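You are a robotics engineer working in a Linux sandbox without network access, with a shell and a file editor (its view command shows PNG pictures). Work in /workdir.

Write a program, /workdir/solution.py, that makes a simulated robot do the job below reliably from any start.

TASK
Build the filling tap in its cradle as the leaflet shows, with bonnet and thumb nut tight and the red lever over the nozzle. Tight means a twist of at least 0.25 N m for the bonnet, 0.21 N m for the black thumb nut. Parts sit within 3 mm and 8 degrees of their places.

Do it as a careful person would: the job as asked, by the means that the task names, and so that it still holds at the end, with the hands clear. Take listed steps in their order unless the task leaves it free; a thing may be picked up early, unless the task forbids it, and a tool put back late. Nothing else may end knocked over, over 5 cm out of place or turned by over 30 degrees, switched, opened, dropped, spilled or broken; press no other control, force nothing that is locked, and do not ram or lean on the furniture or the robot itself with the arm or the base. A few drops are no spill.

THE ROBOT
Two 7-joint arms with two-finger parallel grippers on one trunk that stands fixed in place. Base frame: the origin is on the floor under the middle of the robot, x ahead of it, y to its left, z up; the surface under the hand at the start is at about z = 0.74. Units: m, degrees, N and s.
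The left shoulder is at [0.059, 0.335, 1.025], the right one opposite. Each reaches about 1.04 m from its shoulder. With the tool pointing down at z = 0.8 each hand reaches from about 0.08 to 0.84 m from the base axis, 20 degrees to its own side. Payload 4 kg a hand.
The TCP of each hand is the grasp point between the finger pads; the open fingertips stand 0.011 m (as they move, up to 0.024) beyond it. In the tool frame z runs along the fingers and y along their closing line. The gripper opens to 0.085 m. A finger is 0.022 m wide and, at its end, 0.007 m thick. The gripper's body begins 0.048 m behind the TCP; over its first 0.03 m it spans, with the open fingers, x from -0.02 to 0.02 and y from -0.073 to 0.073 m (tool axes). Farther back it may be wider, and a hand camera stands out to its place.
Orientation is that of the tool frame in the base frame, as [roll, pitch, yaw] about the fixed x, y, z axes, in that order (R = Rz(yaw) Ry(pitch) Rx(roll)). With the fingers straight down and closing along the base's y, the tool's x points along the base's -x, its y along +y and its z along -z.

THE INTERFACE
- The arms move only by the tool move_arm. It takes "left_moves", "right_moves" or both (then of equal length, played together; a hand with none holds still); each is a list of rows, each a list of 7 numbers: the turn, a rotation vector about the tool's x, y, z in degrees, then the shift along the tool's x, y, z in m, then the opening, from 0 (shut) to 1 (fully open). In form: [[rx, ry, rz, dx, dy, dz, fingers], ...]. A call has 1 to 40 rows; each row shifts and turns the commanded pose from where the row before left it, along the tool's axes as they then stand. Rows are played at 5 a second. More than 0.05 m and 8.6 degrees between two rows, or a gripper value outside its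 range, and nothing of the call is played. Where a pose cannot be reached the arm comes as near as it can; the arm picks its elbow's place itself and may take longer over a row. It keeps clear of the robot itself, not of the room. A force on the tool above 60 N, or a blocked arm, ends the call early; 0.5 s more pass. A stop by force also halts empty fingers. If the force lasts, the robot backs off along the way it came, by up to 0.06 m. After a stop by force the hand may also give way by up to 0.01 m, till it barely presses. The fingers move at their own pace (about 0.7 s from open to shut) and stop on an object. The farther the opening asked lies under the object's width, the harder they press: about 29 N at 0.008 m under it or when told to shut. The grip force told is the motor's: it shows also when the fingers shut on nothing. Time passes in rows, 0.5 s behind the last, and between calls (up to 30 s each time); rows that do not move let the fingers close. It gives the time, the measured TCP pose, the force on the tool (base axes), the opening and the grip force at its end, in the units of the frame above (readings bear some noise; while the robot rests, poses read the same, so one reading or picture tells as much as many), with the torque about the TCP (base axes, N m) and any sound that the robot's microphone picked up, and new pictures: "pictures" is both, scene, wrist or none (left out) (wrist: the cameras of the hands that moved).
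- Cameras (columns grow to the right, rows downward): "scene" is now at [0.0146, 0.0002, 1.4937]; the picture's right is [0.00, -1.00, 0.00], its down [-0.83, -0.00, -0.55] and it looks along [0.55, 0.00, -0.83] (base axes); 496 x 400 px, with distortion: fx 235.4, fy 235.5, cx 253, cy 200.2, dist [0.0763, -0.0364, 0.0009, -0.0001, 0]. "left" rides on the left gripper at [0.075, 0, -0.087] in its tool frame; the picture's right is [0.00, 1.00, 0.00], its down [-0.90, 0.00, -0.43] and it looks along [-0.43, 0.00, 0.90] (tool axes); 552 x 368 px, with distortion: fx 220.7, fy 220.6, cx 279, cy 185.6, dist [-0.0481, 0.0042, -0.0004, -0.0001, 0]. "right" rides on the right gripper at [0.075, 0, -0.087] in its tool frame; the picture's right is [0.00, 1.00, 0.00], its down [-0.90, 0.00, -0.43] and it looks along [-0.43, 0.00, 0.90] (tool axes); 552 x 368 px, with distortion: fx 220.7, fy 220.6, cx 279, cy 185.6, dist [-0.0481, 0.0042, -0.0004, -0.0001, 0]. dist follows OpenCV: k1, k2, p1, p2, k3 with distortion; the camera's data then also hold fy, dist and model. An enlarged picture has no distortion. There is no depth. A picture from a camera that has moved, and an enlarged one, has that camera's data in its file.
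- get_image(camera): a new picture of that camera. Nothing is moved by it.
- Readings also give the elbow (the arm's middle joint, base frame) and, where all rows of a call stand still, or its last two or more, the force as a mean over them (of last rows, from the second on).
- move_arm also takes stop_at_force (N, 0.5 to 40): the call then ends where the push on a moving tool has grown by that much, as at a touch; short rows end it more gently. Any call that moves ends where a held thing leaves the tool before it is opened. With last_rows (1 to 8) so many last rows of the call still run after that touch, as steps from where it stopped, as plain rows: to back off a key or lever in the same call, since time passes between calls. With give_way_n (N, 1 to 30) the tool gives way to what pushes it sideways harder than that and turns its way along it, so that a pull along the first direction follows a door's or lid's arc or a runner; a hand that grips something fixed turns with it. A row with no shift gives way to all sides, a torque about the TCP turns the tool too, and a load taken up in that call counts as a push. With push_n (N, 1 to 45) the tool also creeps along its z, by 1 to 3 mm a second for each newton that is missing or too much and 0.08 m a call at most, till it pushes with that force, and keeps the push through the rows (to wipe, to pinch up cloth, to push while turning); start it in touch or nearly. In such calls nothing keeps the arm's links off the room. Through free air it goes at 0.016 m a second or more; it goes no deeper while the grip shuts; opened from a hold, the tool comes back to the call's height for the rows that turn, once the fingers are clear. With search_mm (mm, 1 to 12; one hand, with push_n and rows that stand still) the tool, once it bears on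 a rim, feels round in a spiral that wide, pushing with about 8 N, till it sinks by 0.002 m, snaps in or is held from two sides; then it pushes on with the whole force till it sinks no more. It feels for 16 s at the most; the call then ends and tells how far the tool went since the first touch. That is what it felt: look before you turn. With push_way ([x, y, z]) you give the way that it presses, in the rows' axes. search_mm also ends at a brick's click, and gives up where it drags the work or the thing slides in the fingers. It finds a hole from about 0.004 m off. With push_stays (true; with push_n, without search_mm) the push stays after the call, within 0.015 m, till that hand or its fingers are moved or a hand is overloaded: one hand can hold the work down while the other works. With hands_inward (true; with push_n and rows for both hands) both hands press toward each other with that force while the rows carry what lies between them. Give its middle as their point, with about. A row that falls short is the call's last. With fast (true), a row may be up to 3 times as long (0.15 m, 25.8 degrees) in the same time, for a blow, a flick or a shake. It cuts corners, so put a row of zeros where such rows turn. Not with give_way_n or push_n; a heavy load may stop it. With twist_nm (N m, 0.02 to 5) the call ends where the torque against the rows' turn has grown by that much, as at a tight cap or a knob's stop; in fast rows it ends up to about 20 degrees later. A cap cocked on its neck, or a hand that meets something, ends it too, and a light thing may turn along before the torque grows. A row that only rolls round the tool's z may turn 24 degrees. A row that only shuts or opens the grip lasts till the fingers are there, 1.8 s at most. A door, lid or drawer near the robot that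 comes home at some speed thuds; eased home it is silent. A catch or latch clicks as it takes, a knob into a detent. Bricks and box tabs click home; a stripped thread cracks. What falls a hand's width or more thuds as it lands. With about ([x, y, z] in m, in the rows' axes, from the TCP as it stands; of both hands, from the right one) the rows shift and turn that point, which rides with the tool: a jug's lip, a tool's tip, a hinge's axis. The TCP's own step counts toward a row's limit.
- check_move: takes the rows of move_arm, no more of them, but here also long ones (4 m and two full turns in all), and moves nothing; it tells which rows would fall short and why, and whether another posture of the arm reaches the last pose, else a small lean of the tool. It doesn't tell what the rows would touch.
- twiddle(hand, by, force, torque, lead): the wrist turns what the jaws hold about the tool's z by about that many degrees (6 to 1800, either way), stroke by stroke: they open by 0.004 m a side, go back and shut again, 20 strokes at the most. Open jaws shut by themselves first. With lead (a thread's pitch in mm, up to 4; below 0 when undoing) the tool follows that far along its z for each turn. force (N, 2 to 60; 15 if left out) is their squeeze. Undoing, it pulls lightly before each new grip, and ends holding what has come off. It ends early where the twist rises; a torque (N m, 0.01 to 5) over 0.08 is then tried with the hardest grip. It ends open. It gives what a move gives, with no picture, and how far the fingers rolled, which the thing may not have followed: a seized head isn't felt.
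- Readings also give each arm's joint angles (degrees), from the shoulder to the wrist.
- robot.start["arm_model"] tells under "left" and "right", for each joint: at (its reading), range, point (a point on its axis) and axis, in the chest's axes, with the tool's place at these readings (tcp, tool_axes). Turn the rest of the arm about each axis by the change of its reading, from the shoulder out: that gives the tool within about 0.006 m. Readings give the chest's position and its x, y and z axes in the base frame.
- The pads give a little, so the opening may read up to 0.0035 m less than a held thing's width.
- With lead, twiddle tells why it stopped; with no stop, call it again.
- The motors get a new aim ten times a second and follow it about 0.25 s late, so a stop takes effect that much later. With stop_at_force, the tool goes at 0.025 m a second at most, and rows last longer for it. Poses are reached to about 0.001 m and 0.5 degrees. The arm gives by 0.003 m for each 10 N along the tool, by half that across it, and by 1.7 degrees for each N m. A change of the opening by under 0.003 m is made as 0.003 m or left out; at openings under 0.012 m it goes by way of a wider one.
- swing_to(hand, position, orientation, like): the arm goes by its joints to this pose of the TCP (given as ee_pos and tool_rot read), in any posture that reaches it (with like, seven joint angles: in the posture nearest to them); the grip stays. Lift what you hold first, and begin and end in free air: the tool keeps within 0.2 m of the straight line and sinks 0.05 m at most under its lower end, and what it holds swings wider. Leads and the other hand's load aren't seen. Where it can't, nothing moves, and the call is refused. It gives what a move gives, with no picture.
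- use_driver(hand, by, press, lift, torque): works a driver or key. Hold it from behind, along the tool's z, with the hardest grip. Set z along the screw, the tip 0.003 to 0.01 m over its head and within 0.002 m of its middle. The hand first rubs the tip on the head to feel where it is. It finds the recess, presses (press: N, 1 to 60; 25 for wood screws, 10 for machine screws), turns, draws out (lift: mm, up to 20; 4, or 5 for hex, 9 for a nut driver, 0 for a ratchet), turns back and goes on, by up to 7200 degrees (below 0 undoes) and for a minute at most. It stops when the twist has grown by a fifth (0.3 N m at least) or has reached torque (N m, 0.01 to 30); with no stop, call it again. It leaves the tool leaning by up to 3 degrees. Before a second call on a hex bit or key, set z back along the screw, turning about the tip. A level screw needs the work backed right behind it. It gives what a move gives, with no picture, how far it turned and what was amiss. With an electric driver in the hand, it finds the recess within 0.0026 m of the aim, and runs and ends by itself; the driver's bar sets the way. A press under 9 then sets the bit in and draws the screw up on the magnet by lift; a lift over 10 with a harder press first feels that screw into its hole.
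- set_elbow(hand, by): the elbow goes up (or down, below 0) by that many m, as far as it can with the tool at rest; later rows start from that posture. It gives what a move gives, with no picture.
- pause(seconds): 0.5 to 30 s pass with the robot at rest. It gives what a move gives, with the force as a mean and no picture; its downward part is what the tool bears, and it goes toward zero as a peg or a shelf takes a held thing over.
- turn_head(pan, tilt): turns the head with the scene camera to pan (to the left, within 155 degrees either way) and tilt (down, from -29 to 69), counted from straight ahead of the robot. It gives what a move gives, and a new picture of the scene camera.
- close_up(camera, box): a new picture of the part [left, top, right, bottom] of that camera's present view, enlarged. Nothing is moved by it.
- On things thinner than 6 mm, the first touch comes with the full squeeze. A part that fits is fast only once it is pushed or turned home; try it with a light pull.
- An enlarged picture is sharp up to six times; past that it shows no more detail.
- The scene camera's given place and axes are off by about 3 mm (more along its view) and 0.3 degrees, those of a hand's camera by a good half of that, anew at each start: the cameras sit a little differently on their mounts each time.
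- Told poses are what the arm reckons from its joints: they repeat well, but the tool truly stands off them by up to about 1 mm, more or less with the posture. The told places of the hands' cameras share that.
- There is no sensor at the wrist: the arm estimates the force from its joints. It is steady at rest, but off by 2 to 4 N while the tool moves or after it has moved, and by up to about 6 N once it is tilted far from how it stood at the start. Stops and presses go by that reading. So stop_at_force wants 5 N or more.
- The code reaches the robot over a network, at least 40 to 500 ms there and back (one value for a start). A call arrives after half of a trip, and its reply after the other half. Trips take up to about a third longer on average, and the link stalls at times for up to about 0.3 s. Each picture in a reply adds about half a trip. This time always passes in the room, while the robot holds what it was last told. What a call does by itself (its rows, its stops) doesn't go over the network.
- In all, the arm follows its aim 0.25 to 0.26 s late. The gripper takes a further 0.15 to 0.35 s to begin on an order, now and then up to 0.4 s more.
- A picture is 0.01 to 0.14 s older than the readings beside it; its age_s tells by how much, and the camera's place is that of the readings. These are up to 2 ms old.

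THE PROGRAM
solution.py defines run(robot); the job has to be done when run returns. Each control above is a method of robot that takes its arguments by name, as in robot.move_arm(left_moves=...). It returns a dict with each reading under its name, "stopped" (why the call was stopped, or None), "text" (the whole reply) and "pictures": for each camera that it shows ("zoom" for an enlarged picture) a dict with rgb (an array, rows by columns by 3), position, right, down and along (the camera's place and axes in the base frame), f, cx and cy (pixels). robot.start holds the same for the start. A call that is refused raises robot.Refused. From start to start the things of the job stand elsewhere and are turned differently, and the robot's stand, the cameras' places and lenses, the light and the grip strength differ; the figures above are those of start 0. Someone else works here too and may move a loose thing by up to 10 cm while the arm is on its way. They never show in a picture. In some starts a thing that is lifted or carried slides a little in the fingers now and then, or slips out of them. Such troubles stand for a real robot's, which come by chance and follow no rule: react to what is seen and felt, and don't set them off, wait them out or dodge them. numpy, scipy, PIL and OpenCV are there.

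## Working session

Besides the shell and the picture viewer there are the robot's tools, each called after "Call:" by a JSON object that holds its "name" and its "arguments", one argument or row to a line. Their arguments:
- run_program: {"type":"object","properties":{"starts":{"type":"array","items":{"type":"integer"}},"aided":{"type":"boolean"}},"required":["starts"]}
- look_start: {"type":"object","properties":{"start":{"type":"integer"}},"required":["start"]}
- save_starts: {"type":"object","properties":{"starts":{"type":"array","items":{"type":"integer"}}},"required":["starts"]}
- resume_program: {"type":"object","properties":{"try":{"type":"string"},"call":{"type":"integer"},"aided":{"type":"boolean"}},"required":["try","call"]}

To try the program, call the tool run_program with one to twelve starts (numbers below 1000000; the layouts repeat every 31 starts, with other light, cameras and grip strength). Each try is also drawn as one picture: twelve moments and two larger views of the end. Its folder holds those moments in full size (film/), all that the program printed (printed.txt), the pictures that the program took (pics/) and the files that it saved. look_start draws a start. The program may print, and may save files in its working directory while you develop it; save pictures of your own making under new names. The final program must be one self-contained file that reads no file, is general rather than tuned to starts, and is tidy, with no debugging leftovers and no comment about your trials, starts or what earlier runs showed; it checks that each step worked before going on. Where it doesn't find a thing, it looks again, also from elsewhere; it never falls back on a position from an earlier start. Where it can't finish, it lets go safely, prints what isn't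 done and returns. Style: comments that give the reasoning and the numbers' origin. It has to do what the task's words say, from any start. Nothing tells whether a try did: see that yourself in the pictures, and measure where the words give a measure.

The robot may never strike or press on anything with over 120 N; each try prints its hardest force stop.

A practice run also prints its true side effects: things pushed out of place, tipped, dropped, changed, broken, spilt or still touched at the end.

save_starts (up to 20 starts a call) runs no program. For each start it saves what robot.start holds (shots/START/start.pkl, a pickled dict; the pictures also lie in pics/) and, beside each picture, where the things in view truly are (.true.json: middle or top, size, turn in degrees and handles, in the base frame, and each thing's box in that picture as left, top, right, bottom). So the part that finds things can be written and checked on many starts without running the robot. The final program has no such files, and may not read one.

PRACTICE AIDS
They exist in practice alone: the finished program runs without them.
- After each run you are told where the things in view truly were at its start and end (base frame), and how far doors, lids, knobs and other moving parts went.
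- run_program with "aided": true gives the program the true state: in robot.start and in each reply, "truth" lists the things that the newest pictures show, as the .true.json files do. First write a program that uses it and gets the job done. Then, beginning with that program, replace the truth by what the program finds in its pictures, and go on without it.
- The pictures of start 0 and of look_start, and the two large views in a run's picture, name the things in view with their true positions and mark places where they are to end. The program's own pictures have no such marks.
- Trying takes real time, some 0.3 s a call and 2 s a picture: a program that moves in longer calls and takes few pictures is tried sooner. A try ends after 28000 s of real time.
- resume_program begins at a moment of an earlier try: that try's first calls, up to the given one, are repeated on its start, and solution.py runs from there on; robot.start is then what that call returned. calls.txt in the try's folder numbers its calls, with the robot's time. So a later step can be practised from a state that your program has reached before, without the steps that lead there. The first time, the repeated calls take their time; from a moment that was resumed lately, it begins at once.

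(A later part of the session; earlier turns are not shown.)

```bash
cd /workdir; sed -n 1,400p src/5_job.py
```

```text
# ---------------------------------------------------------------------------- the job

SAFE = 123.             # whatever travels stays this far above the board: 6 mm over the unscrewed nut
SPARE_GAP = 8.          # the fingers come down 4 mm clear of a part on each side
TRIES = 12              # for each part
HAND = hand_points(0)


def best(found):
    """Of entries that end with a score, the one with the highest."""
    return max(found, key=lambda entry: entry[-1])


def find_bore(views, where):
    """The stem looks the same after a quarter turn but for its ball, so that alone decides."""
    return max(where @ pose(yaw=[0, 90]), key=lambda turn: fit(views, BALL, turn, (1.5, 1.5, 3, 0, 0, 0))[1])


@dataclass
class Place:
    """Where a part is to be let go."""
    frame: np.ndarray       # the pose of what takes it
    goals: np.ndarray       # the part's poses in that frame; any of them will do
    rise: float             # how far over the goal its way in begins
    solids: list            # what the hand has to keep clear of there
    stance: Stance          # how the part rests there
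    landmark: Shape = None  # what shows the frame in a picture


class Job:
    def __init__(self, robot):
        self.robot = robot
        self.arms = [Arm(robot, side) for side in ("right", "left")]
        self.active = None      # the arm that is out over the board; the other one is parked
        self.parts = make_parts()
        *self.seats, self.stem, self.gasket, self.bonnet, _, _, self.lever, self.washer, _ = self.parts
        self.site = None
        self.casting = None     # it has a degree and a millimetre or two of play in its cradle
        self.lens = None        # the scene camera's data, as the head stands
        self.scene_error = np.zeros(3)

    # The room as it is known

    def on_site(self, x, y, z=0.):
        return (self.site @ [x, y, z, 1])[:3]

    def loose(self):
        return [part for part in self.parts if not part.built and all(part is not arm.load for arm in self.arms)]

    @staticmethod
    def bodies(parts, but=None):
        return [bounded(placed(part.shape.solid, part.where), part.where[:2, 3], part.shape.radius)
                for part in parts if part.where is not None and part is not but]

    def round_tap(self, but=None):
        """The solids that stand round the tap, which a hand at work on it has to miss."""
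        return [placed(solid, self.site) for solid in FIXTURES] + self.bodies(self.loose(), but)

    def solids(self, but=None):
        return [placed(solid, self.site) for solid in FIXTURES + [BOWL]] + self.bodies(self.parts, but)

    def floor(self, points, part):
        """The height in the site's frame of what a part would rest on at these points."""
        flat = carry(inv(self.site), points)[:, :2]
        low, high = np.transpose(BOARD)
        on_board = ((low - 5 < flat) & (flat < high + 5)).all(1)      # it may overhang, and be seen 5 mm off
        return np.where(norm(flat - part.rack, axis=1) < 15, RACK, np.where(on_board, 0., TABLE))

    def clearance(self, hand, cloud, solids):
        """How near a hand comes to things when it is lowered straight into this pose. Only the
        fingers' ends may touch the ground."""
        points = carry(hand, cloud)
        over_ground = placed(ground, self.site)(points[cloud[:, 2] < 0]).min()
        points = np.vstack([points + [0, 0, rise] for rise in range(0, 100, 12)])
        low = points[:, 2] < self.site[2, 3] + SAFE
        low[:len(cloud)] = True
        return min(over_ground, union(solids)(points[low]).min())

    def plan(self, stages, gap, arms=None):
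        """Chooses among ways to do something. Each stage gives the hand's poses, as a table with a
        cell for each way, and the solids to keep clear of. Gives the arm and its pose at each stage."""
        cloud = hand_points(gap)
        tables = np.broadcast_arrays(*[poses for poses, _ in stages])
        ways = []
        for arm in arms or self.arms:
            costs = sum(arm.strain(poses) for poses, _ in stages) + 4 * (arm is not self.active)
            ways += [(costs[cell], arm, cell) for cell in zip(*np.nonzero(np.isfinite(costs)))]
        known, least, choice = {}, np.inf, None
        for cost, arm, cell in sorted(ways, key=lambda way: way[0]):
            for table, (_, solids) in zip(tables, stages):
                if solids and cost < least:
                    key = table[cell].tobytes()
                    if key not in known:
                        known[key] = self.clearance(table[cell], cloud, solids)
                    # Under 2 mm is within the errors of sight and arm; over 10 mm is ample.
                    cost += np.inf if known[key] < 2 else 1.5 * max(10 - known[key], 0)
            if cost < least:
                least, choice = cost, (arm, [table[cell].copy() for table in tables])
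        if choice is None:
            raise Blocked("no hand can get at it")
        return choice

    # Getting about

    def height(self, arm, at):
        """How high over the board the lowest point of the hand and its load is in this pose."""
        points = np.vstack([HAND, arm.load.points(arm.held)]) if arm.load else HAND
        return carry(at, points)[:, 2].min() - self.site[2, 3]

    def overhead(self, arm, at):
        return raised(at, max(SAFE - self.height(arm, at), 0))

    def go_over(self, arm, goal, gap=None):
        """Straight up to the safe height, then across to above the goal. The fingers only take up a
        new gap once they are clear."""
        if self.height(arm, arm.aim) < SAFE - 3:
            arm.travel(arm.line(arm.aim, self.overhead(arm, arm.aim), step=15))
        if gap is not None:
            arm.opening = gap
        path = arm.line(arm.aim, self.overhead(arm, goal))
        arm.travel([arm.within_reach(self.overhead(arm, at)) for at in path])

    def hover(self, arm, point, roll, gap=None):
        """Takes the empty hand over a point, with its camera turned this far from outward. It stays
        120 mm from the wall, as the camera stands out by 97 mm."""
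        point = point + max(120 - placed(walls, self.site)(point), 0) * self.site[:3, 0]
        self.go_over(arm, pose(*point, arm.outward(point) + roll) @ DOWN @ pose(x=-15), gap)

    @staticmethod
    def parked(arm):
        """High and to the side: out of the other arm's way and of the head's view of the board."""
        side = np.sign(arm.shoulder[1])
        return pose(340, side * 420, 1030, side * 15) @ DOWN

    def use(self, arm):
        """Makes this arm the one that works; with None, both are parked."""
        if self.active not in (None, arm):
            self.go_over(self.active, self.parked(self.active))
        self.active = arm
        return arm

    def nearest(self, point):
        return min(self.arms, key=lambda arm: norm(point - arm.shoulder))

    # Finding things

    def scene(self, point, radius):
        picture = close_up(self.robot, "scene", self.lens, camera_pose(self.lens), point, radius)
        return View(picture, self.scene_error)

    def scene_without_hands(self, point, radius):
        """The parked hands are painted over, since their fingers would pass for the black nut."""
        view = self.scene(point, radius)
        for arm in self.arms:
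            points = carry(arm.pose, 1.2 * hand_points(arm.gap))
            if (view.pixel_size(points) > 0).all():     # in front of the camera
                cv2.fillConvexPoly(view.rgb, cv2.convexHull(view.pixels(points).astype(np.int32)), (0, 128, 0))
        return view

    def find_board(self):
        """The green board gives the site but for a half turn, which the casting on it settles."""
        size, middle = np.ptp(BOARD, axis=1), np.mean(BOARD, axis=1)
        level = TABLE_GUESS - TABLE if self.site is None else self.site[2, 3]
        for pan, tilt in (0, 48), (25, 48), (-25, 48), (0, 30), (0, 65), (55, 48), (-55, 48), (0, 45):
            self.lens = self.robot.turn_head(pan=pan, tilt=tilt)["pictures"]["scene"]
            view = View(self.lens, self.scene_error)
            mask = cv2.morphologyEx(view.mask("green").astype(np.uint8), cv2.MORPH_OPEN, np.ones((3, 3)))
            for outline in cv2.findContours(mask, cv2.RETR_EXTERNAL, cv2.CHAIN_APPROX_NONE)[0]:
                points = view.on_level(outline[:, 0], level)[:, :2].astype(np.float32)
                centre, sides, yaw = cv2.minAreaRect(points)
                if abs(np.sort(sides)[::-1] / size - 1).max() > .2:
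                    continue
                whole, inner = self.scene([*centre, level], 250), self.scene([*centre, level], 100)
                rough = pose(*centre, level, yaw + 90 * (sides[0] < sides[1])) @ pose(*-middle)
                board, _ = fit([whole], BOARD_EDGE, rough, (20, 20, 0, 4, 0, 0))
                casting, score = best(fit([inner], CASTING, site, (6, 6, 0, 0, 0, 0))
                                      for site in (board, board @ pose(*2 * middle, yaw=180)))
                if score > SEEN:
                    return casting
        raise Trouble("the board with the casting is not to be seen")

    def follow_board(self, arm):
        """Looks whether someone has shifted the board with all that is on it, and follows it if so."""
        self.go_over(arm, self.parked(arm))
        site = self.find_board()
        turn, shift = difference(self.site, site)
        if norm(shift) > 5 or norm(turn) > 2:       # more than the head's camera errs
            motion = site @ inv(self.site)
            self.site, self.casting = site, motion @ self.casting
            for part in self.parts:
                if part.where is not None:
                    part.where = motion @ part.where

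    def calibrate(self, arm):
        """Finds the casting as this arm reckons, and how its camera really sits. The camera's error
        turns with the hand while the casting stays put, so looks from three sides part the two.
        A touch on the rim then parts the camera's error along its view from the board's height.
        The head's camera and the second arm are set right by the first arm."""
        self.use(arm)
        looks = []
        for roll in 100, 0, -100, 50, -50:
            if len(looks) < 3:
                self.hover(arm, self.on_site(0, 0, RIM), roll, 60)
                view = arm.look(carry(self.site, CASTING.points), 10)
                where, score = fit([view], CASTING, self.site, (11, 11, 10, 2.5, 0, 0))
                if score > SEEN:
                    looks.append((where, arm.pose))
        if len(looks) < 3:
            raise Trouble(f"the {arm.side} hand's camera does not show the casting")
        yaw = yaw_of(sum(where for where, _ in looks))

        def solve(level):
            factors = np.vstack([np.c_[np.eye(3, 2), -hand[:3, :3]] for _, hand in looks])
            seen = np.concatenate([where[:3, 3] - [0, 0, level] for where, _ in looks])
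            result = np.linalg.lstsq(factors, seen, rcond=None)[0]
            return pose(*result[:2], level, yaw), result[2:]

        casting, _ = solve(self.site[2, 3])
        # Open fingers would fold under the touch, so they are shut. The rim's radius is 33 mm.
        _, (touch,) = self.plan([(casting @ grips((-33, 0, RIM), 0, (90, 270)), self.round_tap())], 0, [arm])
        self.go_over(arm, touch, 0)
        rise = arm.feel(raised(touch, -20)) - 20
        if abs(rise) > 17:
            raise Trouble("the casting's rim is not to be felt where it was seen")
        casting, arm.camera_error = solve(casting[2, 3] + rise)
        if self.casting is None:
            self.scene_error = casting[:3, 3] - self.site[:3, 3]
            self.site, self.casting = pose(*self.scene_error) @ self.site, casting
        else:
            arm.error = self.casting[:3, 3] - casting[:3, 3]
            arm.aim = pose(*arm.error) @ arm.aim

    def sightings(self, view, part, stance):
        """The places where a picture seems to show a part in this stance, with their scores."""
        middles = [tube(7, -np.inf, np.inf, at=other.where[:2, 3]) for other in self.parts if other.where is not None]
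        taken = union(self.bodies(self.parts) + middles + [placed(solid, self.site) for solid in (BOWL, leaflet)])
        room = placed(block(*ROOM, (-SAFE, SAFE)), self.site)

        def allowed(points, rest):
            floor = rest[2, 3] - stance.rest[2, 3] - self.site[2, 3]
            result = (abs(self.floor(points, part) - floor) < 1) & (room(points) < 0)
            result[result] = taken(points[result] + [0, 0, 2]) > 5
            return result

        rests = np.vstack([self.site @ pose(z=floor) @ stance.headings(part.shape) for floor in (TABLE, 0, RACK)])
        # Any two straight edges would pass for the stem's shaft, but little else looks like its ball.
        colour, tried = "mirror" if part is self.stem else part.shape.colour, []
        for guess in scan(view, part.shape, colour, rests, allowed):
            if len(tried) < 8 and sum(norm(guess[:3, 3] - other) < 8 for other in tried) < 3:
                tried.append(guess[:3, 3])
                where, score = fit([view], part.shape, guess, (3, 3, 0, stance.play, 0, 0))
                if view.shown(part.shape, where) > .5 and view.coloured(part.shape, where, colour) > .4:
                    overlaps = taken(part.points(where)).min() < -2.5       # then its edges may be another's
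                    sighting = part.sighting(where, stance, score - .1 * overlaps)
                    yield sighting
                    if sighting[-1] > CERTAIN:
                        return

    def search(self, views, needed=()):
        """Looks through pictures for the parts that are lost. The bright and big ones go first, so
        that a hole or a shadow in them is not taken for a small grey one. Much clutter looks like a fallen
        part, so that is only sought when it is needed and nowhere stands upright. But a lying stem can pass
        for a standing one, so once it has gone astray, its best stance wins."""
        own_screens = [view.screens for view in views]
        lost = [part for part in self.loose() if part.where is None]
        for part in sorted(lost, key=lambda part: (part.shape.colour in GREY, -part.shape.radius)):
            enough = CERTAIN if part is self.stem and part.last is not None else FOUND
            for stance in [part.upright, *(part.fallen if part in needed else [])]:
                if part.hint[-1] <= enough:
                    for view, screens in zip(views, own_screens):
                        view.screens = screens + self.solids()
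                        part.hint = best([part.hint, *self.sightings(view, part, stance)])
            if part.hint[-1] > FOUND:
                part.where, part.stance, _ = part.hint

    def look_round(self, point, needed):
        arm = self.use(self.nearest(point))
        self.hover(arm, np.r_[point[:2], self.site[2, 3] + 190], 0, 85)
        self.search([arm.look(point, 130)], needed)

    def search_tap(self, part):
        """Looks for a part that has dropped onto the tap, beside the stem. It may lie at any height
        there, which only two pictures can tell."""
        tap = union([placed(solid, self.site) for solid in (PIPE, BOWL)]
                    + self.bodies([other for other in self.parts if other.built]))

        def allowed(points, _):
            feet = points - [0, 0, part.foot]
            return ((tap(feet) < .7 * min(part.shape.radius, 30)) & (tap(feet + [0, 0, 6]) > 0)
                    & (norm(points[:, :2] - self.site[:2, 3], axis=1) > 9))

        arm = self.use(self.nearest(self.site[:3, 3]))
        views = self.two_looks(arm, part, carry(self.site, grid((-80, 120), (-35, 35), [RIM])), (-50, 50), 85)
        rests = np.vstack([self.site @ pose(z=z) @ part.upright.headings(part.shape) for z in range(32, 100, 8)])
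        for view in views:
            for guess in scan(view, part.shape, part.shape.colour, rests, allowed)[:12]:
                where, score = fit(views, part.shape, guess, (4, 4, 5, part.upright.play, 12, 12))
                if view.shown(part.shape, where) > .5 and view.coloured(part.shape, where) > .4:
                    part.hint = best([part.hint, part.sighting(where, part.upright, score)])
        if part.hint[-1] > FOUND:
            part.where, part.stance, _ = part.hint

    def survey(self, needed):
        """Finds lost parts: where they were last and on the tap, with the head's camera on the board and
        round it, with a hand's camera there, first behind the casting, where the head cannot see, and then
        as far as one may roll. Failing that, the likeliest place has to do till a close look tells."""
        def lost():
            return [part for part in needed if part.where is None]

        def from_head(radius, *places):
            if lost():
                self.use(None)
                self.search([self.scene_without_hands(self.on_site(*place), radius) for place in places], needed)

        for part in lost():
            if part.last is not None:
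                self.look_round(part.last, needed)
                # A slip shows when the hand has gone up to 150 mm further. The stem is too tall to lie on the tap.
                if part.where is None and norm(part.last[:2] - self.site[:2, 3]) < 250 and part is not self.stem:
                    self.search_tap(part)
        from_head(150, (-170, -10), (15, -10), (200, -10))
        from_head(170, (-350, -60), (-120, -240), (160, -240), (380, -60))
        for place in ((0, 80), (-170, 30), (190, 30), (0, -100), (-300, -80), (330, -80), (-130, -230), (160, -230),
                      (-300, 80), (330, 80)):
            if lost():
                self.look_round(self.on_site(*place), needed)
        from_head(150, (-500, 30), (-500, -280), (-250, -310), (0, -310), (250, -310), (450, -280), (450, 30))
        for part in lost():
            part.where, part.stance, _ = part.hint

    def two_looks(self, arm, part, points, rolls, gap=None):
        """Pictures of a part from two sides, which also tell its height."""
        views = []
        for roll in rolls:
            self.hover(arm, points.mean(0), np.clip(roll, -130, 130), gap)
            views.append(arm.look(points, 14, self.solids(but=part)))
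        return views

    def inspect(self, part, arm, roll):
        """Takes a close look at a part, and makes sure of its neighbours too: someone may have moved
        things since they were seen."""
        play = part.stance.play
        views = self.two_looks(arm, part, part.points(part.where), (roll - np.copysign(75, roll), roll),
                               part.stance.width + SPARE_GAP)
        # From afar the standing stem looks much alike from all sides, so every heading gets a try.
        standing_stem = part.stance is self.stem.upright
        guesses = part.where @ pose(yaw=np.arange(0, 90, 22.5) if standing_stem else [0])
        where, _ = best(fit(views, part.shape, guess, (8, 8, 0, play, 0, 0)) for guess in guesses)
        where, score = refit(views, part.shape, where, (1, 1, 0, play / 2, 0, 0), (4, 4, 10, play / 2, 12, 12), 2.5)
        if score + part.faint < SEEN or max(view.coloured(part.shape, where) for view in views) < .3:
            part.doubt()
            self.follow_board(arm)
            raise Trouble("it is not where it was seen before")
        part.where = find_bore(views, where) if standing_stem else where

        wide = arm.look(where[:3, 3], 120)
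        for other in self.loose():
            if other is not part and other.where is not None:
                wide.screens = arm.screens(arm.pose) + self.solids(but=other)
                if wide.shown(other.shape, other.where) > .7:
                    other.where, score = fit([wide], other.shape, other.where, (7, 7, 0, other.stance.play, 0, 0))
                    if score < CLUTTER:
                        other.lose()
        wide.screens = arm.screens(arm.pose)
        self.search([wide])

    # Places

    def place_in_tap(self, part):
        goals = raised(part.home, part.drop) @ part.ways
        mouth = STEM_TOP if self.stem.built else RIM
        rise = max(mouth + part.foot + 4 - goals[0, 2, 3], 0)
        return Place(self.casting, goals, rise, self.round_tap(but=part), part.upright, CASTING)

    def free_spots(self, part, stance, near, ample=45., count=96):
        """Poses in the site's frame where a part can rest on the board, the best first: so far from
        everything else is ample, and then the nearer the better."""
        x, y, yaw = grid(span(-235, 265, 20), span(-130, 110, 20), np.arange(0, 360, 15)).T
        spots = pose(x, y, 0, yaw) @ stance.rest
        points = carry(spots, part.shape.points[::len(part.shape.points) // 16])
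        room = union(self.solids(but=part) + [placed(RESTS, self.site)])(carry(self.site, points)).min(1)
        low, high = np.transpose(BOARD)
        inside = ((low + 10 < points[..., :2]) & (points[..., :2] < high - 10)).all((1, 2))
        merit = np.minimum(room, ample) - .05 * norm((self.site @ spots)[:, :3, 3] - near, axis=1)
        return spots[inside][np.argsort(-merit[inside])[:count]]

    def place_aside(self, part):
        """A place where a part can wait upright; a seat needs an empty rack for that."""
        drop, solids = part.stance.drop, self.solids(but=part)
        if part not in self.seats:
            spots = self.free_spots(part, part.upright, part.where[:3, 3])
            return Place(self.site, raised(spots, drop), 20, solids, part.upright)
        others = union(self.bodies(self.parts, but=part) + [placed(BOWL, self.site)])
        rack = max((self.site @ pose(*slot) for slot in SLOTS), key=lambda rack: others(raised(rack, 5)[None, :3, 3]))
        return Place(rack, raised(part.upright.rest, drop) @ part.ways, 20, solids, part.upright, SLOT)

    def place_on_the_way(self, part):
        """A place for a part, resting as it does now, from where a hand can stand it up or take it to the tap.
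```

```bash
cd /workdir; sed -n 401,820p src/5_job.py
```

```text
        A sample of the most open spots is tried out; its stride shares no factor with the 24 headings of each."""
        stance, upright = part.stance, part.stance is part.upright
        next_place = self.place_in_tap(part) if upright else self.place_aside(part)

        def suits(spot):
            with suppress(Blocked):
                return self.plan_carry(part, self.site @ spot, next_place)

        spots = list(islice(filter(suits, self.free_spots(part, stance, part.where[:3, 3], 90, 1500)[::29]), 6))
        if not spots:
            raise Blocked("there is no room to turn it")
        goals = raised(np.vstack([spot @ stance.turns for spot in spots]), stance.drop if upright else 0)
        return Place(self.site, goals, 20, self.solids(but=part), stance)

    # Taking and placing

    def plan_carry(self, part, where, place):
        """The arm and its pose to take a part from where it lies so that it can be brought to this place,
        and the one of the part's look-alike poses that this grip is meant for."""
        lifted = part.points(raised(where, np.arange(2., 40, 2)))
        if any(body(lifted).min() < 0 for body in self.bodies(self.loose(), but=part)):
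            raise Blocked("it lies under something else")
        stance, around = part.stance, self.solids(but=part)
        hands = stance.grips if place.stance is stance else stance.steep_grips
        if self.floor(where[None, :3, 3], part) < RACK:
            around.append(placed(RESTS, self.site))
            if part is self.washer:     # the pads ride up onto it unless their whole end, or a corner, is on the floor
                leans = 180 - tilt_of(hands)
                hands = hands[(leans < 1) | (leans > 20)]
        # If it lies on the tap, that is its ground, so the fingers' last 5 mm need not be clear.
        last = 5 * (where[2, 3] - stance.rest[2, 3] > self.site[2, 3] + 25)
        takes = raised(where, last) @ stance.turns[:, None, None] @ hands
        leaves = place.frame @ place.goals[:, None] @ hands
        arm, (take, *_) = self.plan([(takes, around), (leaves, place.solids), (raised(takes, 25), []),
                                     (raised(leaves, place.rise), [])], stance.width + SPARE_GAP)
        turn = (takes == take).all((3, 4)).any((1, 2)).argmax()
        return arm, raised(take, -last), where @ stance.turns[turn]

    def fetch(self, part, place_for):
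        """Picks a part up. Gives the arm, and the place for it as things stand by then."""
        try:
            arm, take, _ = self.plan_carry(part, part.where, place_for(part))
            roll = arm.roll(take)
        except Blocked:     # a close look may yet tell otherwise
            arm, roll = self.nearest(part.where[:3, 3]), 0
        self.inspect(part, self.use(arm), roll)
        place = place_for(part)
        arm, take, part.where = self.plan_carry(part, part.where, place)
        try:
            self.reach_down(self.use(arm), take, part.stance.width + SPARE_GAP)
            self.grasp(arm, part.stance.width)
        except Trouble:
            part.doubt()
            raise
        # The closing pads centre the part and square it up; along them it stays where it lay.
        arm.load, arm.held = part, inv(take) @ part.where
        arm.held[[0, 2], 3] = (inv(arm.pose) @ part.where)[[0, 2], 3]
        part.lose()
        return arm, place

    def reach_down(self, arm, goal, gap):
        self.go_over(arm, goal, gap)
        if arm.feel(goal) > 4:      # the fingers may meet the ground up to 2.5 mm early
            raise Trouble("the fingers met something on their way down")

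    @staticmethod
    def grasp(arm, width):
        arm.set_fingers(0)
        if not width - GIVE < arm.gap < width + 2:
            found = arm.gap
            arm.set_fingers(max(found, width) + SPARE_GAP)
            raise Trouble(f"the fingers closed to {found:.0f} mm, not to {width:.0f} mm")

    def check_hold(self, arm):
        """Measures how the part sits in the fingers: it may have slid or swung between the pads."""
        part = arm.load
        guess = arm.pose @ arm.held
        view = arm.look(part.points(guess), 10)
        view.screens = view.screens[:1]     # the part does not hide itself
        where, score = refit([view], part.shape, guess, (2.5, 1.2, 1, 0, 0, 0), (7, 1.5, 7, 2, 15, 2), .7,
                             arm.pose @ pose(z=fingertip(part.stance.width) - 4))
        if score < CLUTTER:
            raise Trouble("it cannot be made out in the fingers")
        arm.held = inv(arm.pose) @ (find_bore([view], where) if part.stance is self.stem.upright else where)

    def approach(self, arm, place):
        """The hand's poses with its load just over the way in, and at the goal."""
        hands = place.frame @ place.goals @ inv(arm.held)
        return self.plan([(raised(hands, place.rise), []), (hands, place.solids)], arm.gap + 5, [arm])[1]

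    def sight(self, arm, landmark, frame, *spreads):
        """The frame as a look at a landmark in it shows it, and the score. A spread is a shift and a turn."""
        view = arm.look(carry(frame, landmark.points), 5, self.bodies(self.parts, but=self.stem))
        return best(fit([view], landmark, frame, (shift, shift, 0, turn, 0, 0)) for shift, turn in spreads)

    def sight_tap(self, arm):
        """The frame that the next part has to be centred on."""
        casting, score = self.sight(arm, CASTING, self.casting, (3, 1.5), (15, 5))
        if score < FOUND:
            self.follow_board(arm)
            raise Trouble("the casting was not where it was seen before")
        self.casting = casting
        if norm(casting[:2, 3] - self.site[:2, 3]) > 3:     # more than its play: the board has been nudged
            self.site = casting
        if self.bonnet.built:       # the lever's weight draws the stem 1.5 mm aside, all that a hole can catch
            stem, score = self.sight(arm, STEM_END, casting, (3, 0))
            if score > SEEN:
                return stem
        return casting

    def bring(self, arm, place):
        """Takes the load to just over its way in, and gives the hand's pose at the goal. The load
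        and its place are measured from one pose of the hand, so that the errors of arm and camera cancel."""
        hand = self.overhead(arm, self.approach(arm, place)[0])
        if place.landmark:
            marks = carry(place.frame, place.landmark.points)

            def shown(at):
                rays = View.rays(marks, (at @ arm.mount)[:3, 3])
                return min((union(arm.screens(at))(rays) > 0).all(1).mean(), .75)

            # The hand stands aside till three quarters of the landmark show past its load.
            asides = carry(pose(yaw=yaw_of(hand)), np.array([(-25, 0, 0), (-45, 0, 0), (-15, 32, 0), (-60, 0, 0)]))
            hand = max((arm.within_reach(pose(*aside) @ hand) for aside in asides), key=shown)
        self.go_over(arm, hand)
        self.check_hold(arm)
        if place.landmark is CASTING:
            place.frame = self.sight_tap(arm)
        elif place.landmark:
            frame, score = self.sight(arm, place.landmark, place.frame, (3, 1.5))
            place.frame = frame if score > SEEN else place.frame
        above, down = self.approach(arm, place)
        self.go_over(arm, above)
        arm.feel(above)
        return down

    def insert(self, arm, place):
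        """Lowers the held part into the tap. Where it catches, a steady push with a wiggle slides it over
        a chamfer. Where that fails, it is measured afresh; only then does the hand feel round for the hole,
        since that drags the board if the part is in already. It may slide some 5 mm in the fingers on its
        way, so a firm stop that much short of the goal counts, and a little more on later tries."""
        for short, feel_round in (5.5, {}), (6.5, {"search_mm": 2}), (8, {"search_mm": 3}):
            down = self.bring(arm, place)
            if arm.feel(down) < 1.2:
                return
            wiggle = [[*turn * arm.pose[2, :3], 0, 0, 0] for turn in (0, 0, 0, 2, 2, -2, -2, -2, -2, 2, 2, 0)]
            for rows, options in (wiggle, {}), (wiggle, {}), ([STILL] * 3, feel_round):
                arm.push(rows, 10, **options)
                arm.ease(10)
                drift = arm.pose[:2, 3] - down[:2, 3]
                if norm(drift) > 4.5:       # it has slid off beside the way in
                    break
                if arm.feel(pose(*drift) @ down) < short:
                    return
        raise Trouble("it does not go in")

    def set_aside(self, part, place_for):
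        """Puts a part where there is room round it."""
        arm, place = self.fetch(part, place_for)
        down = self.bring(arm, place)
        arm.feel(raised(down, -3))      # far enough for it to touch down, whatever the errors
        arm.release(12)
        drop = part.stance.drop if place.stance is part.upright else 0
        part.where, part.stance = raised(down @ arm.held, -drop), place.stance

    def drag(self, part):
        """Slides a part that no hand can grip into the open, under the shut fingertips. The gasket may have
        dropped round the stem and onto the rim; then it is slid to the middle, to drop in."""
        solids = self.solids(but=part) + [placed(RESTS, self.site)]
        room, points = union(solids), part.points(part.where)[::5]

        def merit(way):
            """The way has to be free by 3 mm. Then room for the hand counts, and a little, being near the robot."""
            free = min(room(points + share * way).min() for share in span(0, 1, 10 / norm(way))[1:])
            hand = (part.where @ part.stance.grips[0])[:3, 3] + way
            return 10 * min(free, 3) + min(room(hand[None])[0], 70) - .3 * norm(hand[:2])

        shift = max((length * way for length in (45, 90) for way in pose(yaw=np.arange(0, 360, 15))[:, :3, 0]),
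                    key=merit)
        round_stem = part is self.gasket and self.over_bowl(part.where[:3, 3])
        if round_stem:
            shift = np.r_[self.casting[:2, 3] - part.where[:2, 3], 0]
        spots = carry(raised(part.where, 3), part.shape.spots[::len(part.shape.spots) // 8])
        hands = np.array([grips(spot, 0, np.arange(0, 360, 15), LEANS[::2]) for spot in spots])
        arm, (hand, _) = self.plan([(hands, solids), (pose(*shift) @ hands, solids)], 0)
        self.go_over(self.use(arm), hand, 0)
        arm.feel(raised(hand, -10))
        arm.push([[0, 0, 0, *shift @ arm.pose[:3, :3] / 30]] * 30 + [STILL], 5)
        arm.move(raised(arm.pose, 30), step=10)
        part.where = pose(*shift) @ part.where
        part.lose()
        if round_stem:
            part.built = True
            raise Trouble("it lay on the rim")

    def make_room(self, part):
        """Moves a part that cannot go to the tap as it lies: it is stood up, or taken to a better place first.
        If it is hemmed in, a neighbour within the 60 mm that a hand takes up beside it is set aside.
        Failing that, it is dragged clear."""
        gaps = {other: norm(other.points(other.where) - part.where[:3, 3], axis=1).min()
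                for other in self.loose() if other is not part and other.where is not None}
        for other in [part] + sorted((other for other in gaps if gaps[other] < 60), key=gaps.get):
            if other.stance is not other.upright:
                choices = [self.place_aside, self.place_on_the_way]
            elif other in self.seats:       # it can stand nowhere but in its rack
                choices = []
            else:
                choices = [self.place_on_the_way if other is part else self.place_aside]
            for place_for in choices:
                if other.where is not None:
                    try:
                        return self.set_aside(other, place_for)
                    except Blocked:
                        self.recover()
        if part.where is not None:
            self.drag(part)

    def over_bowl(self, point):
        """What was lost there may well be in the tap; a look at that will tell."""
        return point is not None and bool(norm(point[:2] - self.casting[:2, 3]) < 20)

    def take_for_tap(self, part):
        for _ in range(4):
            self.survey([part])
            if part.where is None:
                part.built = self.over_bowl(part.last)
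                raise Trouble("it is not to be seen")
            if part.stance is part.upright:
                with suppress(Blocked):
                    return self.fetch(part, self.place_in_tap)
            self.make_room(part)
        raise Blocked("no hand can get at it")

    def put_in(self, part):
        arm, place = self.take_for_tap(part)
        self.insert(arm, place)
        arm.release(5)      # no more, to leave the gasket's inner finger clear of the stem
        part.built = True

    def put_down(self, arm):
        """Lowers the load onto a free spot just as it hangs, to be taken afresh."""
        hangs = arm.pose @ arm.held
        hands = (self.site @ self.free_spots(arm.load, arm.load.upright, hangs[:3, 3])
                 @ inv(pose(*hangs[:3, 3], yaw_of(hangs))) @ arm.pose)
        hand = hands[arm.strain(raised(hands, 60)).argmin()]
        self.go_over(arm, hand)
        arm.feel(raised(hand, -self.height(arm, hand) - 3))
        arm.release(12)

    def recover(self):
        """Frees the hand after a trouble."""
        arm = self.active
        if arm and arm.load:
            part = arm.load
            if not arm.has_lost_load():
                with suppress(Trouble):
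                    self.put_down(arm)
            part.last, arm.load = (arm.pose @ arm.held)[:3, 3], None
            part.built = self.over_bowl(part.last)
        if arm and arm.opening == 0:
            arm.set_fingers(arm.gap + SPARE_GAP)

    # Work on the tap

    def look_at_tap(self, part):
        """The pose of a part in the tap, in the casting's frame."""
        arm, home = self.active, self.casting @ part.home @ pose(*part.sag)
        now = arm.roll(arm.pose)
        if part in self.seats:      # it shows best from across the bowl
            across = wrap(bearing(self.casting[:3, 3] - home[:3, 3]) - arm.outward(home[:3, 3]))
            rolls = sorted((across - 45, across + 45), key=lambda roll: abs(roll - now))
        else:
            rolls = now - np.copysign([0, 100], now)
        views = self.two_looks(arm, part, part.points(home), rolls, 60)
        turn = 30 if part.lead and part.upright.period else part.upright.play      # a hexagon may stand any way
        part.where, score = refit(views, part.shape, home, (2, 2, 1, turn, 2, 2), (5, 5, 12, turn, 12, 12), 1.5)
        coloured = np.mean([view.coloured(part.shape, part.where) for view in views])
        sunk = part.shape.colour in GREY and part.where[2, 3] < home[2, 3] - 4      # onto the steel below its place
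        if score < part.sure or coloured < .2 or sunk:
            part.built = False
            part.lose()
            raise Trouble("it is not in the tap")
        return inv(self.casting) @ part.where

    def over_bonnet(self, part):
        return self.parts.index(part) > self.parts.index(self.bonnet)

    def press(self, part, level, high_side):
        """Presses a part with the fingertips, one of them on its high side. True if it goes down to the level."""
        spins = high_side + grid((90, 270), (-25, 0, 25)).sum(1) if part.straddle else (90, 270)
        # A seat is pressed a little inward of its middle, to miss the ledge beside its slot.
        hands = self.casting @ grips((.75 * part.home[0, 3], 0, level + part.top), part.straddle, spins)
        arm, (hand,) = self.plan([(hands, self.round_tap())], part.straddle, [self.active])
        self.go_over(arm, hand, part.straddle)
        # A ring that hangs high on the stem has to be slid to the middle before it can go down.
        hangs = arm.feel(hand) > 8 and self.over_bonnet(part)
        arm.push([STILL] * 8, 14, **{"search_mm": 5} if hangs else {})
        down = arm.pose[2, 3] < hand[2, 3] + 1
        arm.move(raised(arm.pose, 30), step=10)     # leaving it may pass for a loss and stop this: no matter
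        return down

    def settle(self, part):
        """Makes sure that a part which was let go lies down and level, or on its thread's start."""
        level = (part.home @ pose(*part.sag))[2, 3] + (part.drop if part.lead else 0)
        felt_down = 0
        for look in range(4):
            try:
                sits = self.look_at_tap(part)
            except Trouble:
                if look or not self.over_bonnet(part):
                    raise
                sits, part.built = pose(z=STEM_TOP + 5), True     # it may hang cocked on the stem's end
            if sits[2, 3] < level + 2 and tilt_of(sits) < part.lean or felt_down == 2:
                return
            felt_down += self.press(part, level, bearing(-sits[:3, 2]))
        raise Trouble("it does not go down")

    def screw(self, part):
        """Turns a part clockwise till it is tight: by half turns till a rising twist ends one, and then
        by short steps, since the hand backs off after such a stop. The torque reading has an offset of
        its own, so the twist is taken as the torque that goes when the fingers open."""
        arm, width = self.active, part.upright.width
        # Under 68 mm, the joints of the open fingers would sweep the stop pin.
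        tips = np.r_[part.where[:2, 3], self.casting[2, 3] + max(part.home[2, 3] + part.top - 9.5, 68)]
        outward, heading = arm.outward(tips), yaw_of(part.where) + 30
        short_steps = over_mark = 0
        for stroke in range(int(2 * part.drop / part.lead) + 20):
            roll = 120 - (120 + outward - heading) % 60      # as far back as the wrist likes, on two flats
            start = arm.within_reach(grips(tips, width, [outward + roll], [0])[0])
            if stroke:
                arm.move(start)
            else:
                self.reach_down(arm, start, width + 12)
            self.grasp(arm, width)
            if short_steps:
                short_steps -= 1
                arm.play(rolling(part.pace, 2.5) + [STILL])
            else:
                arm.push(rolling(180, part.pace), 6, twist_nm=.33)      # a lower limit is within the noise
                short_steps = 3 if arm.stopped else 0
                arm.ease(6)
            loaded, heading = arm.twist, yaw_of(arm.pose)
            arm.set_fingers(width + 12)
            # The twist reads up to 0.1 N m off. A weak grip slips on the nut's knurl before it has that
            # margin, so three readings over the mark count too.
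            twist = loaded - arm.twist
            over_mark += twist > part.tight
            if twist > part.tight + .1 or over_mark == 3:
                break
        else:
            raise Trouble("it turns on and on without getting tight")
        if self.look_at_tap(part)[2, 3] > part.home[2, 3] + 2.5:
            raise Trouble("it is stiff before it is down")

    def line_up(self, hands, width):
        """Turns the stem by closing the fingers on its square, or on the lever, in one of these poses."""
        arm, (hand,) = self.plan([(self.casting @ hands, self.round_tap())], width + 16)
        self.reach_down(self.use(arm), hand, width + 16)
        self.grasp(arm, width)
        arm.set_fingers(width + 16)

    def fit_part(self, part):
        if not part.built:
            if part is self.lever:      # the bonnet may have turned the stem a little
                aims = self.stem.home @ pose(yaw=yaw_of(part.home)) @ self.stem.ways
                self.line_up(aims[:, None] @ self.stem.upright.grips, self.stem.upright.width)
            self.put_in(part)
        if part.lead or not self.active:    # turning needs an upright hand, so the arm with the shorter way does it
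            self.use(self.nearest(self.casting[:3, 3]))
        self.settle(part)
        if part.lead:
            self.screw(part)

    def set_lever(self):
        """Tightening the nut drives the lever against its stop, and the stem 8 degrees further by the play
        of its square. Both are turned back till the lever is 1.6 degrees past the nozzle's line: that leaves
        the stem 6.5 degrees off its place and the middle of the lever 1.8 mm, where 8 and 3 are allowed."""
        self.line_up(pose(z=self.lever.home[2, 3], yaw=1.6) @ grips((80, 0, 1.5), 16.2, (0, 180)), 16.2)
        if abs(yaw_of(self.look_at_tap(self.lever))) > 5:
            raise Trouble("it is not over the nozzle")

    def persist(self, name, step, *arguments):
        """Tries a step till it works."""
        for _ in range(TRIES):
            try:
                return step(*arguments)
            except (Trouble, self.robot.Refused) as trouble:
                print(f"The {name}: {trouble}.")
                self.recover()
        raise Trouble(f"the {name} is not as it should be")

    def work(self):
        for arm in self.arms:
            arm.swing(self.parked(arm))
        self.site = self.find_board()
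        for arm in self.arms:
            self.persist(f"{arm.side} hand's sighting of the casting", self.calibrate, arm)
        self.persist("search for the parts", self.survey, self.parts)
        for part in self.parts:
            self.persist(part.name, self.fit_part, part)
        self.persist(self.lever.name, self.set_lever)


def run(robot):
    job = Job(robot)
    try:
        job.work()
        print("The tap is built.")
    except (Trouble, robot.Refused) as trouble:
        missing = ", ".join(part.name for part in job.parts if not part.built) or "none"
        print(f"The tap is not finished: {trouble}. Parts that are not in it: {missing}.")
    with suppress(Trouble, robot.Refused):
        job.recover()
        job.use(None)
```

```bash
cd /workdir; cat dev/lg.sh; ls runs/042_start81 | head -30; cat runs/042_start81/printed.txt | head -40; grep -n -i "someone\|moved\|trouble\|drop" runs/042_start81/dev_log.txt | head -30; cat dev/drop2.py
```

```text
#!/bin/bash
# lg.sh run_dir from_call to_call [width]
awk -v a=$2 -v b=$3 '$1+0>=a && $1+0<=b && $2 ~ /^[0-9.]+$/' /workdir/runs/$1/dev_log.txt | sed -E "s/^ *([0-9]+) +[0-9.]+ +[0-9]+ +/\1 /; s/ +/ /g; s/\. move_arm //; s/\{\} //; s/\{'stop_at_force': 10.0\}/feel/; s/ spread \([^)]*\)//; s/ pics \[[^]]*\]//; s/ J \[[^]]*\]//; s/\((left|right) hand\): //; s/\[ /[/g; s/ \]/]/g" | cut -c1-${4:-170}
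calls.txt
dev_log.txt
f001_0_find_board.jpg
f002_0_find_board.jpg
f003_0_find_board.jpg
f004_0_calibrate.jpg
f005_0_calibrate.jpg
f006_0_calibrate.jpg
f007_0_calibrate.jpg
f008_0_calibrate.jpg
f009_0_calibrate.jpg
f010_0_inspect.jpg
f010_1_inspect.jpg
f011_0_inspect.jpg
f011_1_inspect.jpg
f012_0_inspect.jpg
f012_1_inspect.jpg
f013_0_inspect.jpg
f014_0_inspect.jpg
f015_0_inspect.jpg
f015_1_inspect.jpg
f016_0_inspect.jpg
f016_1_inspect.jpg
f017_0_inspect.jpg
f017_1_inspect.jpg
f018_0_inspect.jpg
f019_0_inspect.jpg
f020_0_inspect.jpg
f021_0_check_hold.jpg
f022_0_check_hold.jpg
The blue seat ring: it slipped out of the fingers.
The blue seat ring: it slipped out of the fingers.
The blue seat ring: it is not where it was seen before.
The blue seat ring: it is not where it was seen before.
The blue seat ring: the fingers closed to 0 mm, not to 5 mm.
The blue seat ring: it is not to be seen.
The blue seat ring: it is not to be seen.
The blue seat ring: it is not to be seen.
The blue seat ring: it is not where it was seen before.
The blue seat ring: it is not to be seen.
The blue seat ring: it is not in the tap.
The blue seat ring: it is not to be seen.
The blue seat ring: it is not in the tap.
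The tap is not finished: the blue seat ring is not as it should be. Parts that are not in it: blue seat ring, ball stem, red gasket, bonnet, yellow packing, brown collar, red lever, washer, black thumb nut.
calls 548 sim 1180.8 real 1766 built 1
58:  40  128.5   225   DROP blue seat ring [-102.52  -41.9   138.8    -0.28    0.1     0.  ]
61:  42  131.9   230  TROUBLE fit_part it slipped out of the fingers
133:  77  211.4   352   DROP blue seat ring [-40.27 -31.36 138.59  -0.28   0.   -12.2 ]
136:  79  214.7   357  TROUBLE fit_part it slipped out of the fingers
199: 135  329.1   541    TROUBLE plan no hand can get at it
200: 135  329.1   541   TROUBLE fetch no hand can get at it
218: 154  369.2   641    TROUBLE plan no hand can get at it
233: 162  391.7   666    TROUBLE inspect it is not where it was seen before
234: 162  391.7   666   TROUBLE fetch it is not where it was seen before
235: 162  391.7   666  TROUBLE fit_part it is not where it was seen before
252: 168  405.5   697    TROUBLE plan no hand can get at it
267: 176  426.4   723    TROUBLE inspect it is not where it was seen before
268: 176  426.4   723   TROUBLE fetch it is not where it was seen before
269: 176  426.4   723  TROUBLE fit_part it is not where it was seen before
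337: 234  545.5   883   TROUBLE fetch the fingers closed to 0 mm, not to 5 mm
338: 234  545.5   883  TROUBLE fit_part the fingers closed to 0 mm, not to 5 mm
388: 285  643.2  1031  TROUBLE fit_part it is not to be seen
434: 334  739.6  1163  TROUBLE fit_part it is not to be seen
480: 383  836.6  1298  TROUBLE fit_part it is not to be seen
542: 440  956.0  1449    TROUBLE inspect it is not where it was seen before
543: 440  956.0  1449   TROUBLE fetch it is not where it was seen before
544: 440  956.0  1449  TROUBLE fit_part it is not where it was seen before
595: 490 1051.7  1593  TROUBLE fit_part it is not to be seen
603: 494 1066.1  1607    TROUBLE look_at_tap it is not in the tap
604: 494 1066.1  1607   TROUBLE settle it is not in the tap
605: 494 1066.1  1607  TROUBLE fit_part it is not in the tap
653: 543 1161.2  1747  TROUBLE fit_part it is not to be seen
661: 547 1175.2  1761    TROUBLE look_at_tap it is not in the tap
662: 547 1175.2  1761   TROUBLE settle it is not in the tap
663: 547 1175.2  1761  TROUBLE fit_part it is not in the tap

# practice only: drops parts somewhere on their way
_insert=Job.insert
def insert(self,arm,place):
    if not hasattr(D,'rng'):
        D.rng=np.random.default_rng(int(abs(self.site[0,3])*1000)%100000+SEED);D.done=set()
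    part=arm.load
    if part not in D.done:
        D.done.add(part)
        if D.rng.random()<CHANCE.get(part.name,0):
            hand=self.overhead(arm,self.approach(arm,place)[0])
            arm.travel(arm.line(arm.aim,self.overhead(arm,arm.aim),step=15))
            path=arm.line(arm.aim,hand,step=25);k=max(int(len(path)*D.rng.uniform(.1,.8)),1)
            arm.travel([arm.within_reach(self.overhead(arm,at)) for at in path[:k]])
            log('DROP',part.name,rel(arm.pose@arm.held))
            arm.set_fingers(arm.gap+6);arm.set_fingers(0)
    return _insert(self,arm,place)
Job.insert=insert
SEED=1
CHANCE={'blue seat ring':.5,'ball stem':.5,'yellow packing':.3,'brown collar':.3,'washer':.6,'black thumb nut':.3,'red gasket':.4,'bonnet':.3,'red lever':.6}
```

```bash
cd /workdir; cat runs/042_start74/printed.txt | head -50; grep -n -i "blocked" runs/042_start74/dev_log.txt | head
```

```text
The blue seat ring: it slipped out of the fingers.
solution.py:1807: UserWarning: Gimbal lock detected. Setting third angle to zero since it is not possible to uniquely determine all angles.
  if name=='search' and lost: log('  found %.0fs'%(time.process_time()-t0),*['%s %s%s;'%(p.name.split()[-1],None if p.where is None else rel(p.where)[:4].round().astype(int),' FALLEN'*[p.upright,*p.fallen].index(p.stance)) for p in lost])
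solution.py:1777: UserWarning: Gimbal lock detected. Setting third angle to zero since it is not possible to uniquely determine all angles.
  D.n+=1;n=shape_name(shape);log('fit#%d'%D.n,n,'%.2f'%s,rel(w),'spread',spread,'pics',[v.index for v in views])
The blue seat ring: the left arm stopped in row 34 (left hand): the arm was blocked (upper arm on something outside); the commanded pose is now the measured one.
The red gasket: it slipped out of the fingers.
The red gasket: the fingers met something on their way down.
The red gasket: the fingers met something on their way down.
The red gasket: the fingers met something on their way down.
The red gasket: the fingers met something on their way down.
The red gasket: it is not to be seen.
The red gasket: it is not to be seen.
The red gasket: it is not to be seen.
The red gasket: it is not to be seen.
The red gasket: it is not to be seen.
The red gasket: it is not to be seen.
The red gasket: it is not to be seen.
The tap is not finished: the red gasket is not as it should be. Parts that are not in it: red gasket, bonnet, yellow packing, brown collar, red lever, washer, black thumb nut.
calls 594 sim 1063.4 real 1365 built 3
141:  79  201.0   380      . move_arm l 34 {} tcp [-174.08  -95.51  151.63] h -0.0 lean 38.3 gap 31.8 F [-0.4  2.   0.2] Mz -0.37 J [-38  50 -62 105  11  34  72] STOP row 34 (left hand): the arm was blocked (upper arm on something outside); the commanded pose is now 
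142:  79  201.0   380     TROUBLE bring the left arm stopped in row 34 (left hand): the arm was blocked (upper arm on something outside); the commanded pose is now the measured one
143:  79  201.0   380    TROUBLE set_aside the left arm stopped in row 34 (left hand): the arm was blocked (upper arm on something outside); the commanded pose is now the measured one
144:  79  201.0   380   TROUBLE make_room the left arm stopped in row 34 (left hand): the arm was blocked (upper arm on something outside); the commanded pose is now the measured one
145:  79  201.0   380  TROUBLE fit_part the left arm stopped in row 34 (left hand): the arm was blocked (upper arm on something outside); the commanded pose is now the measured one
```

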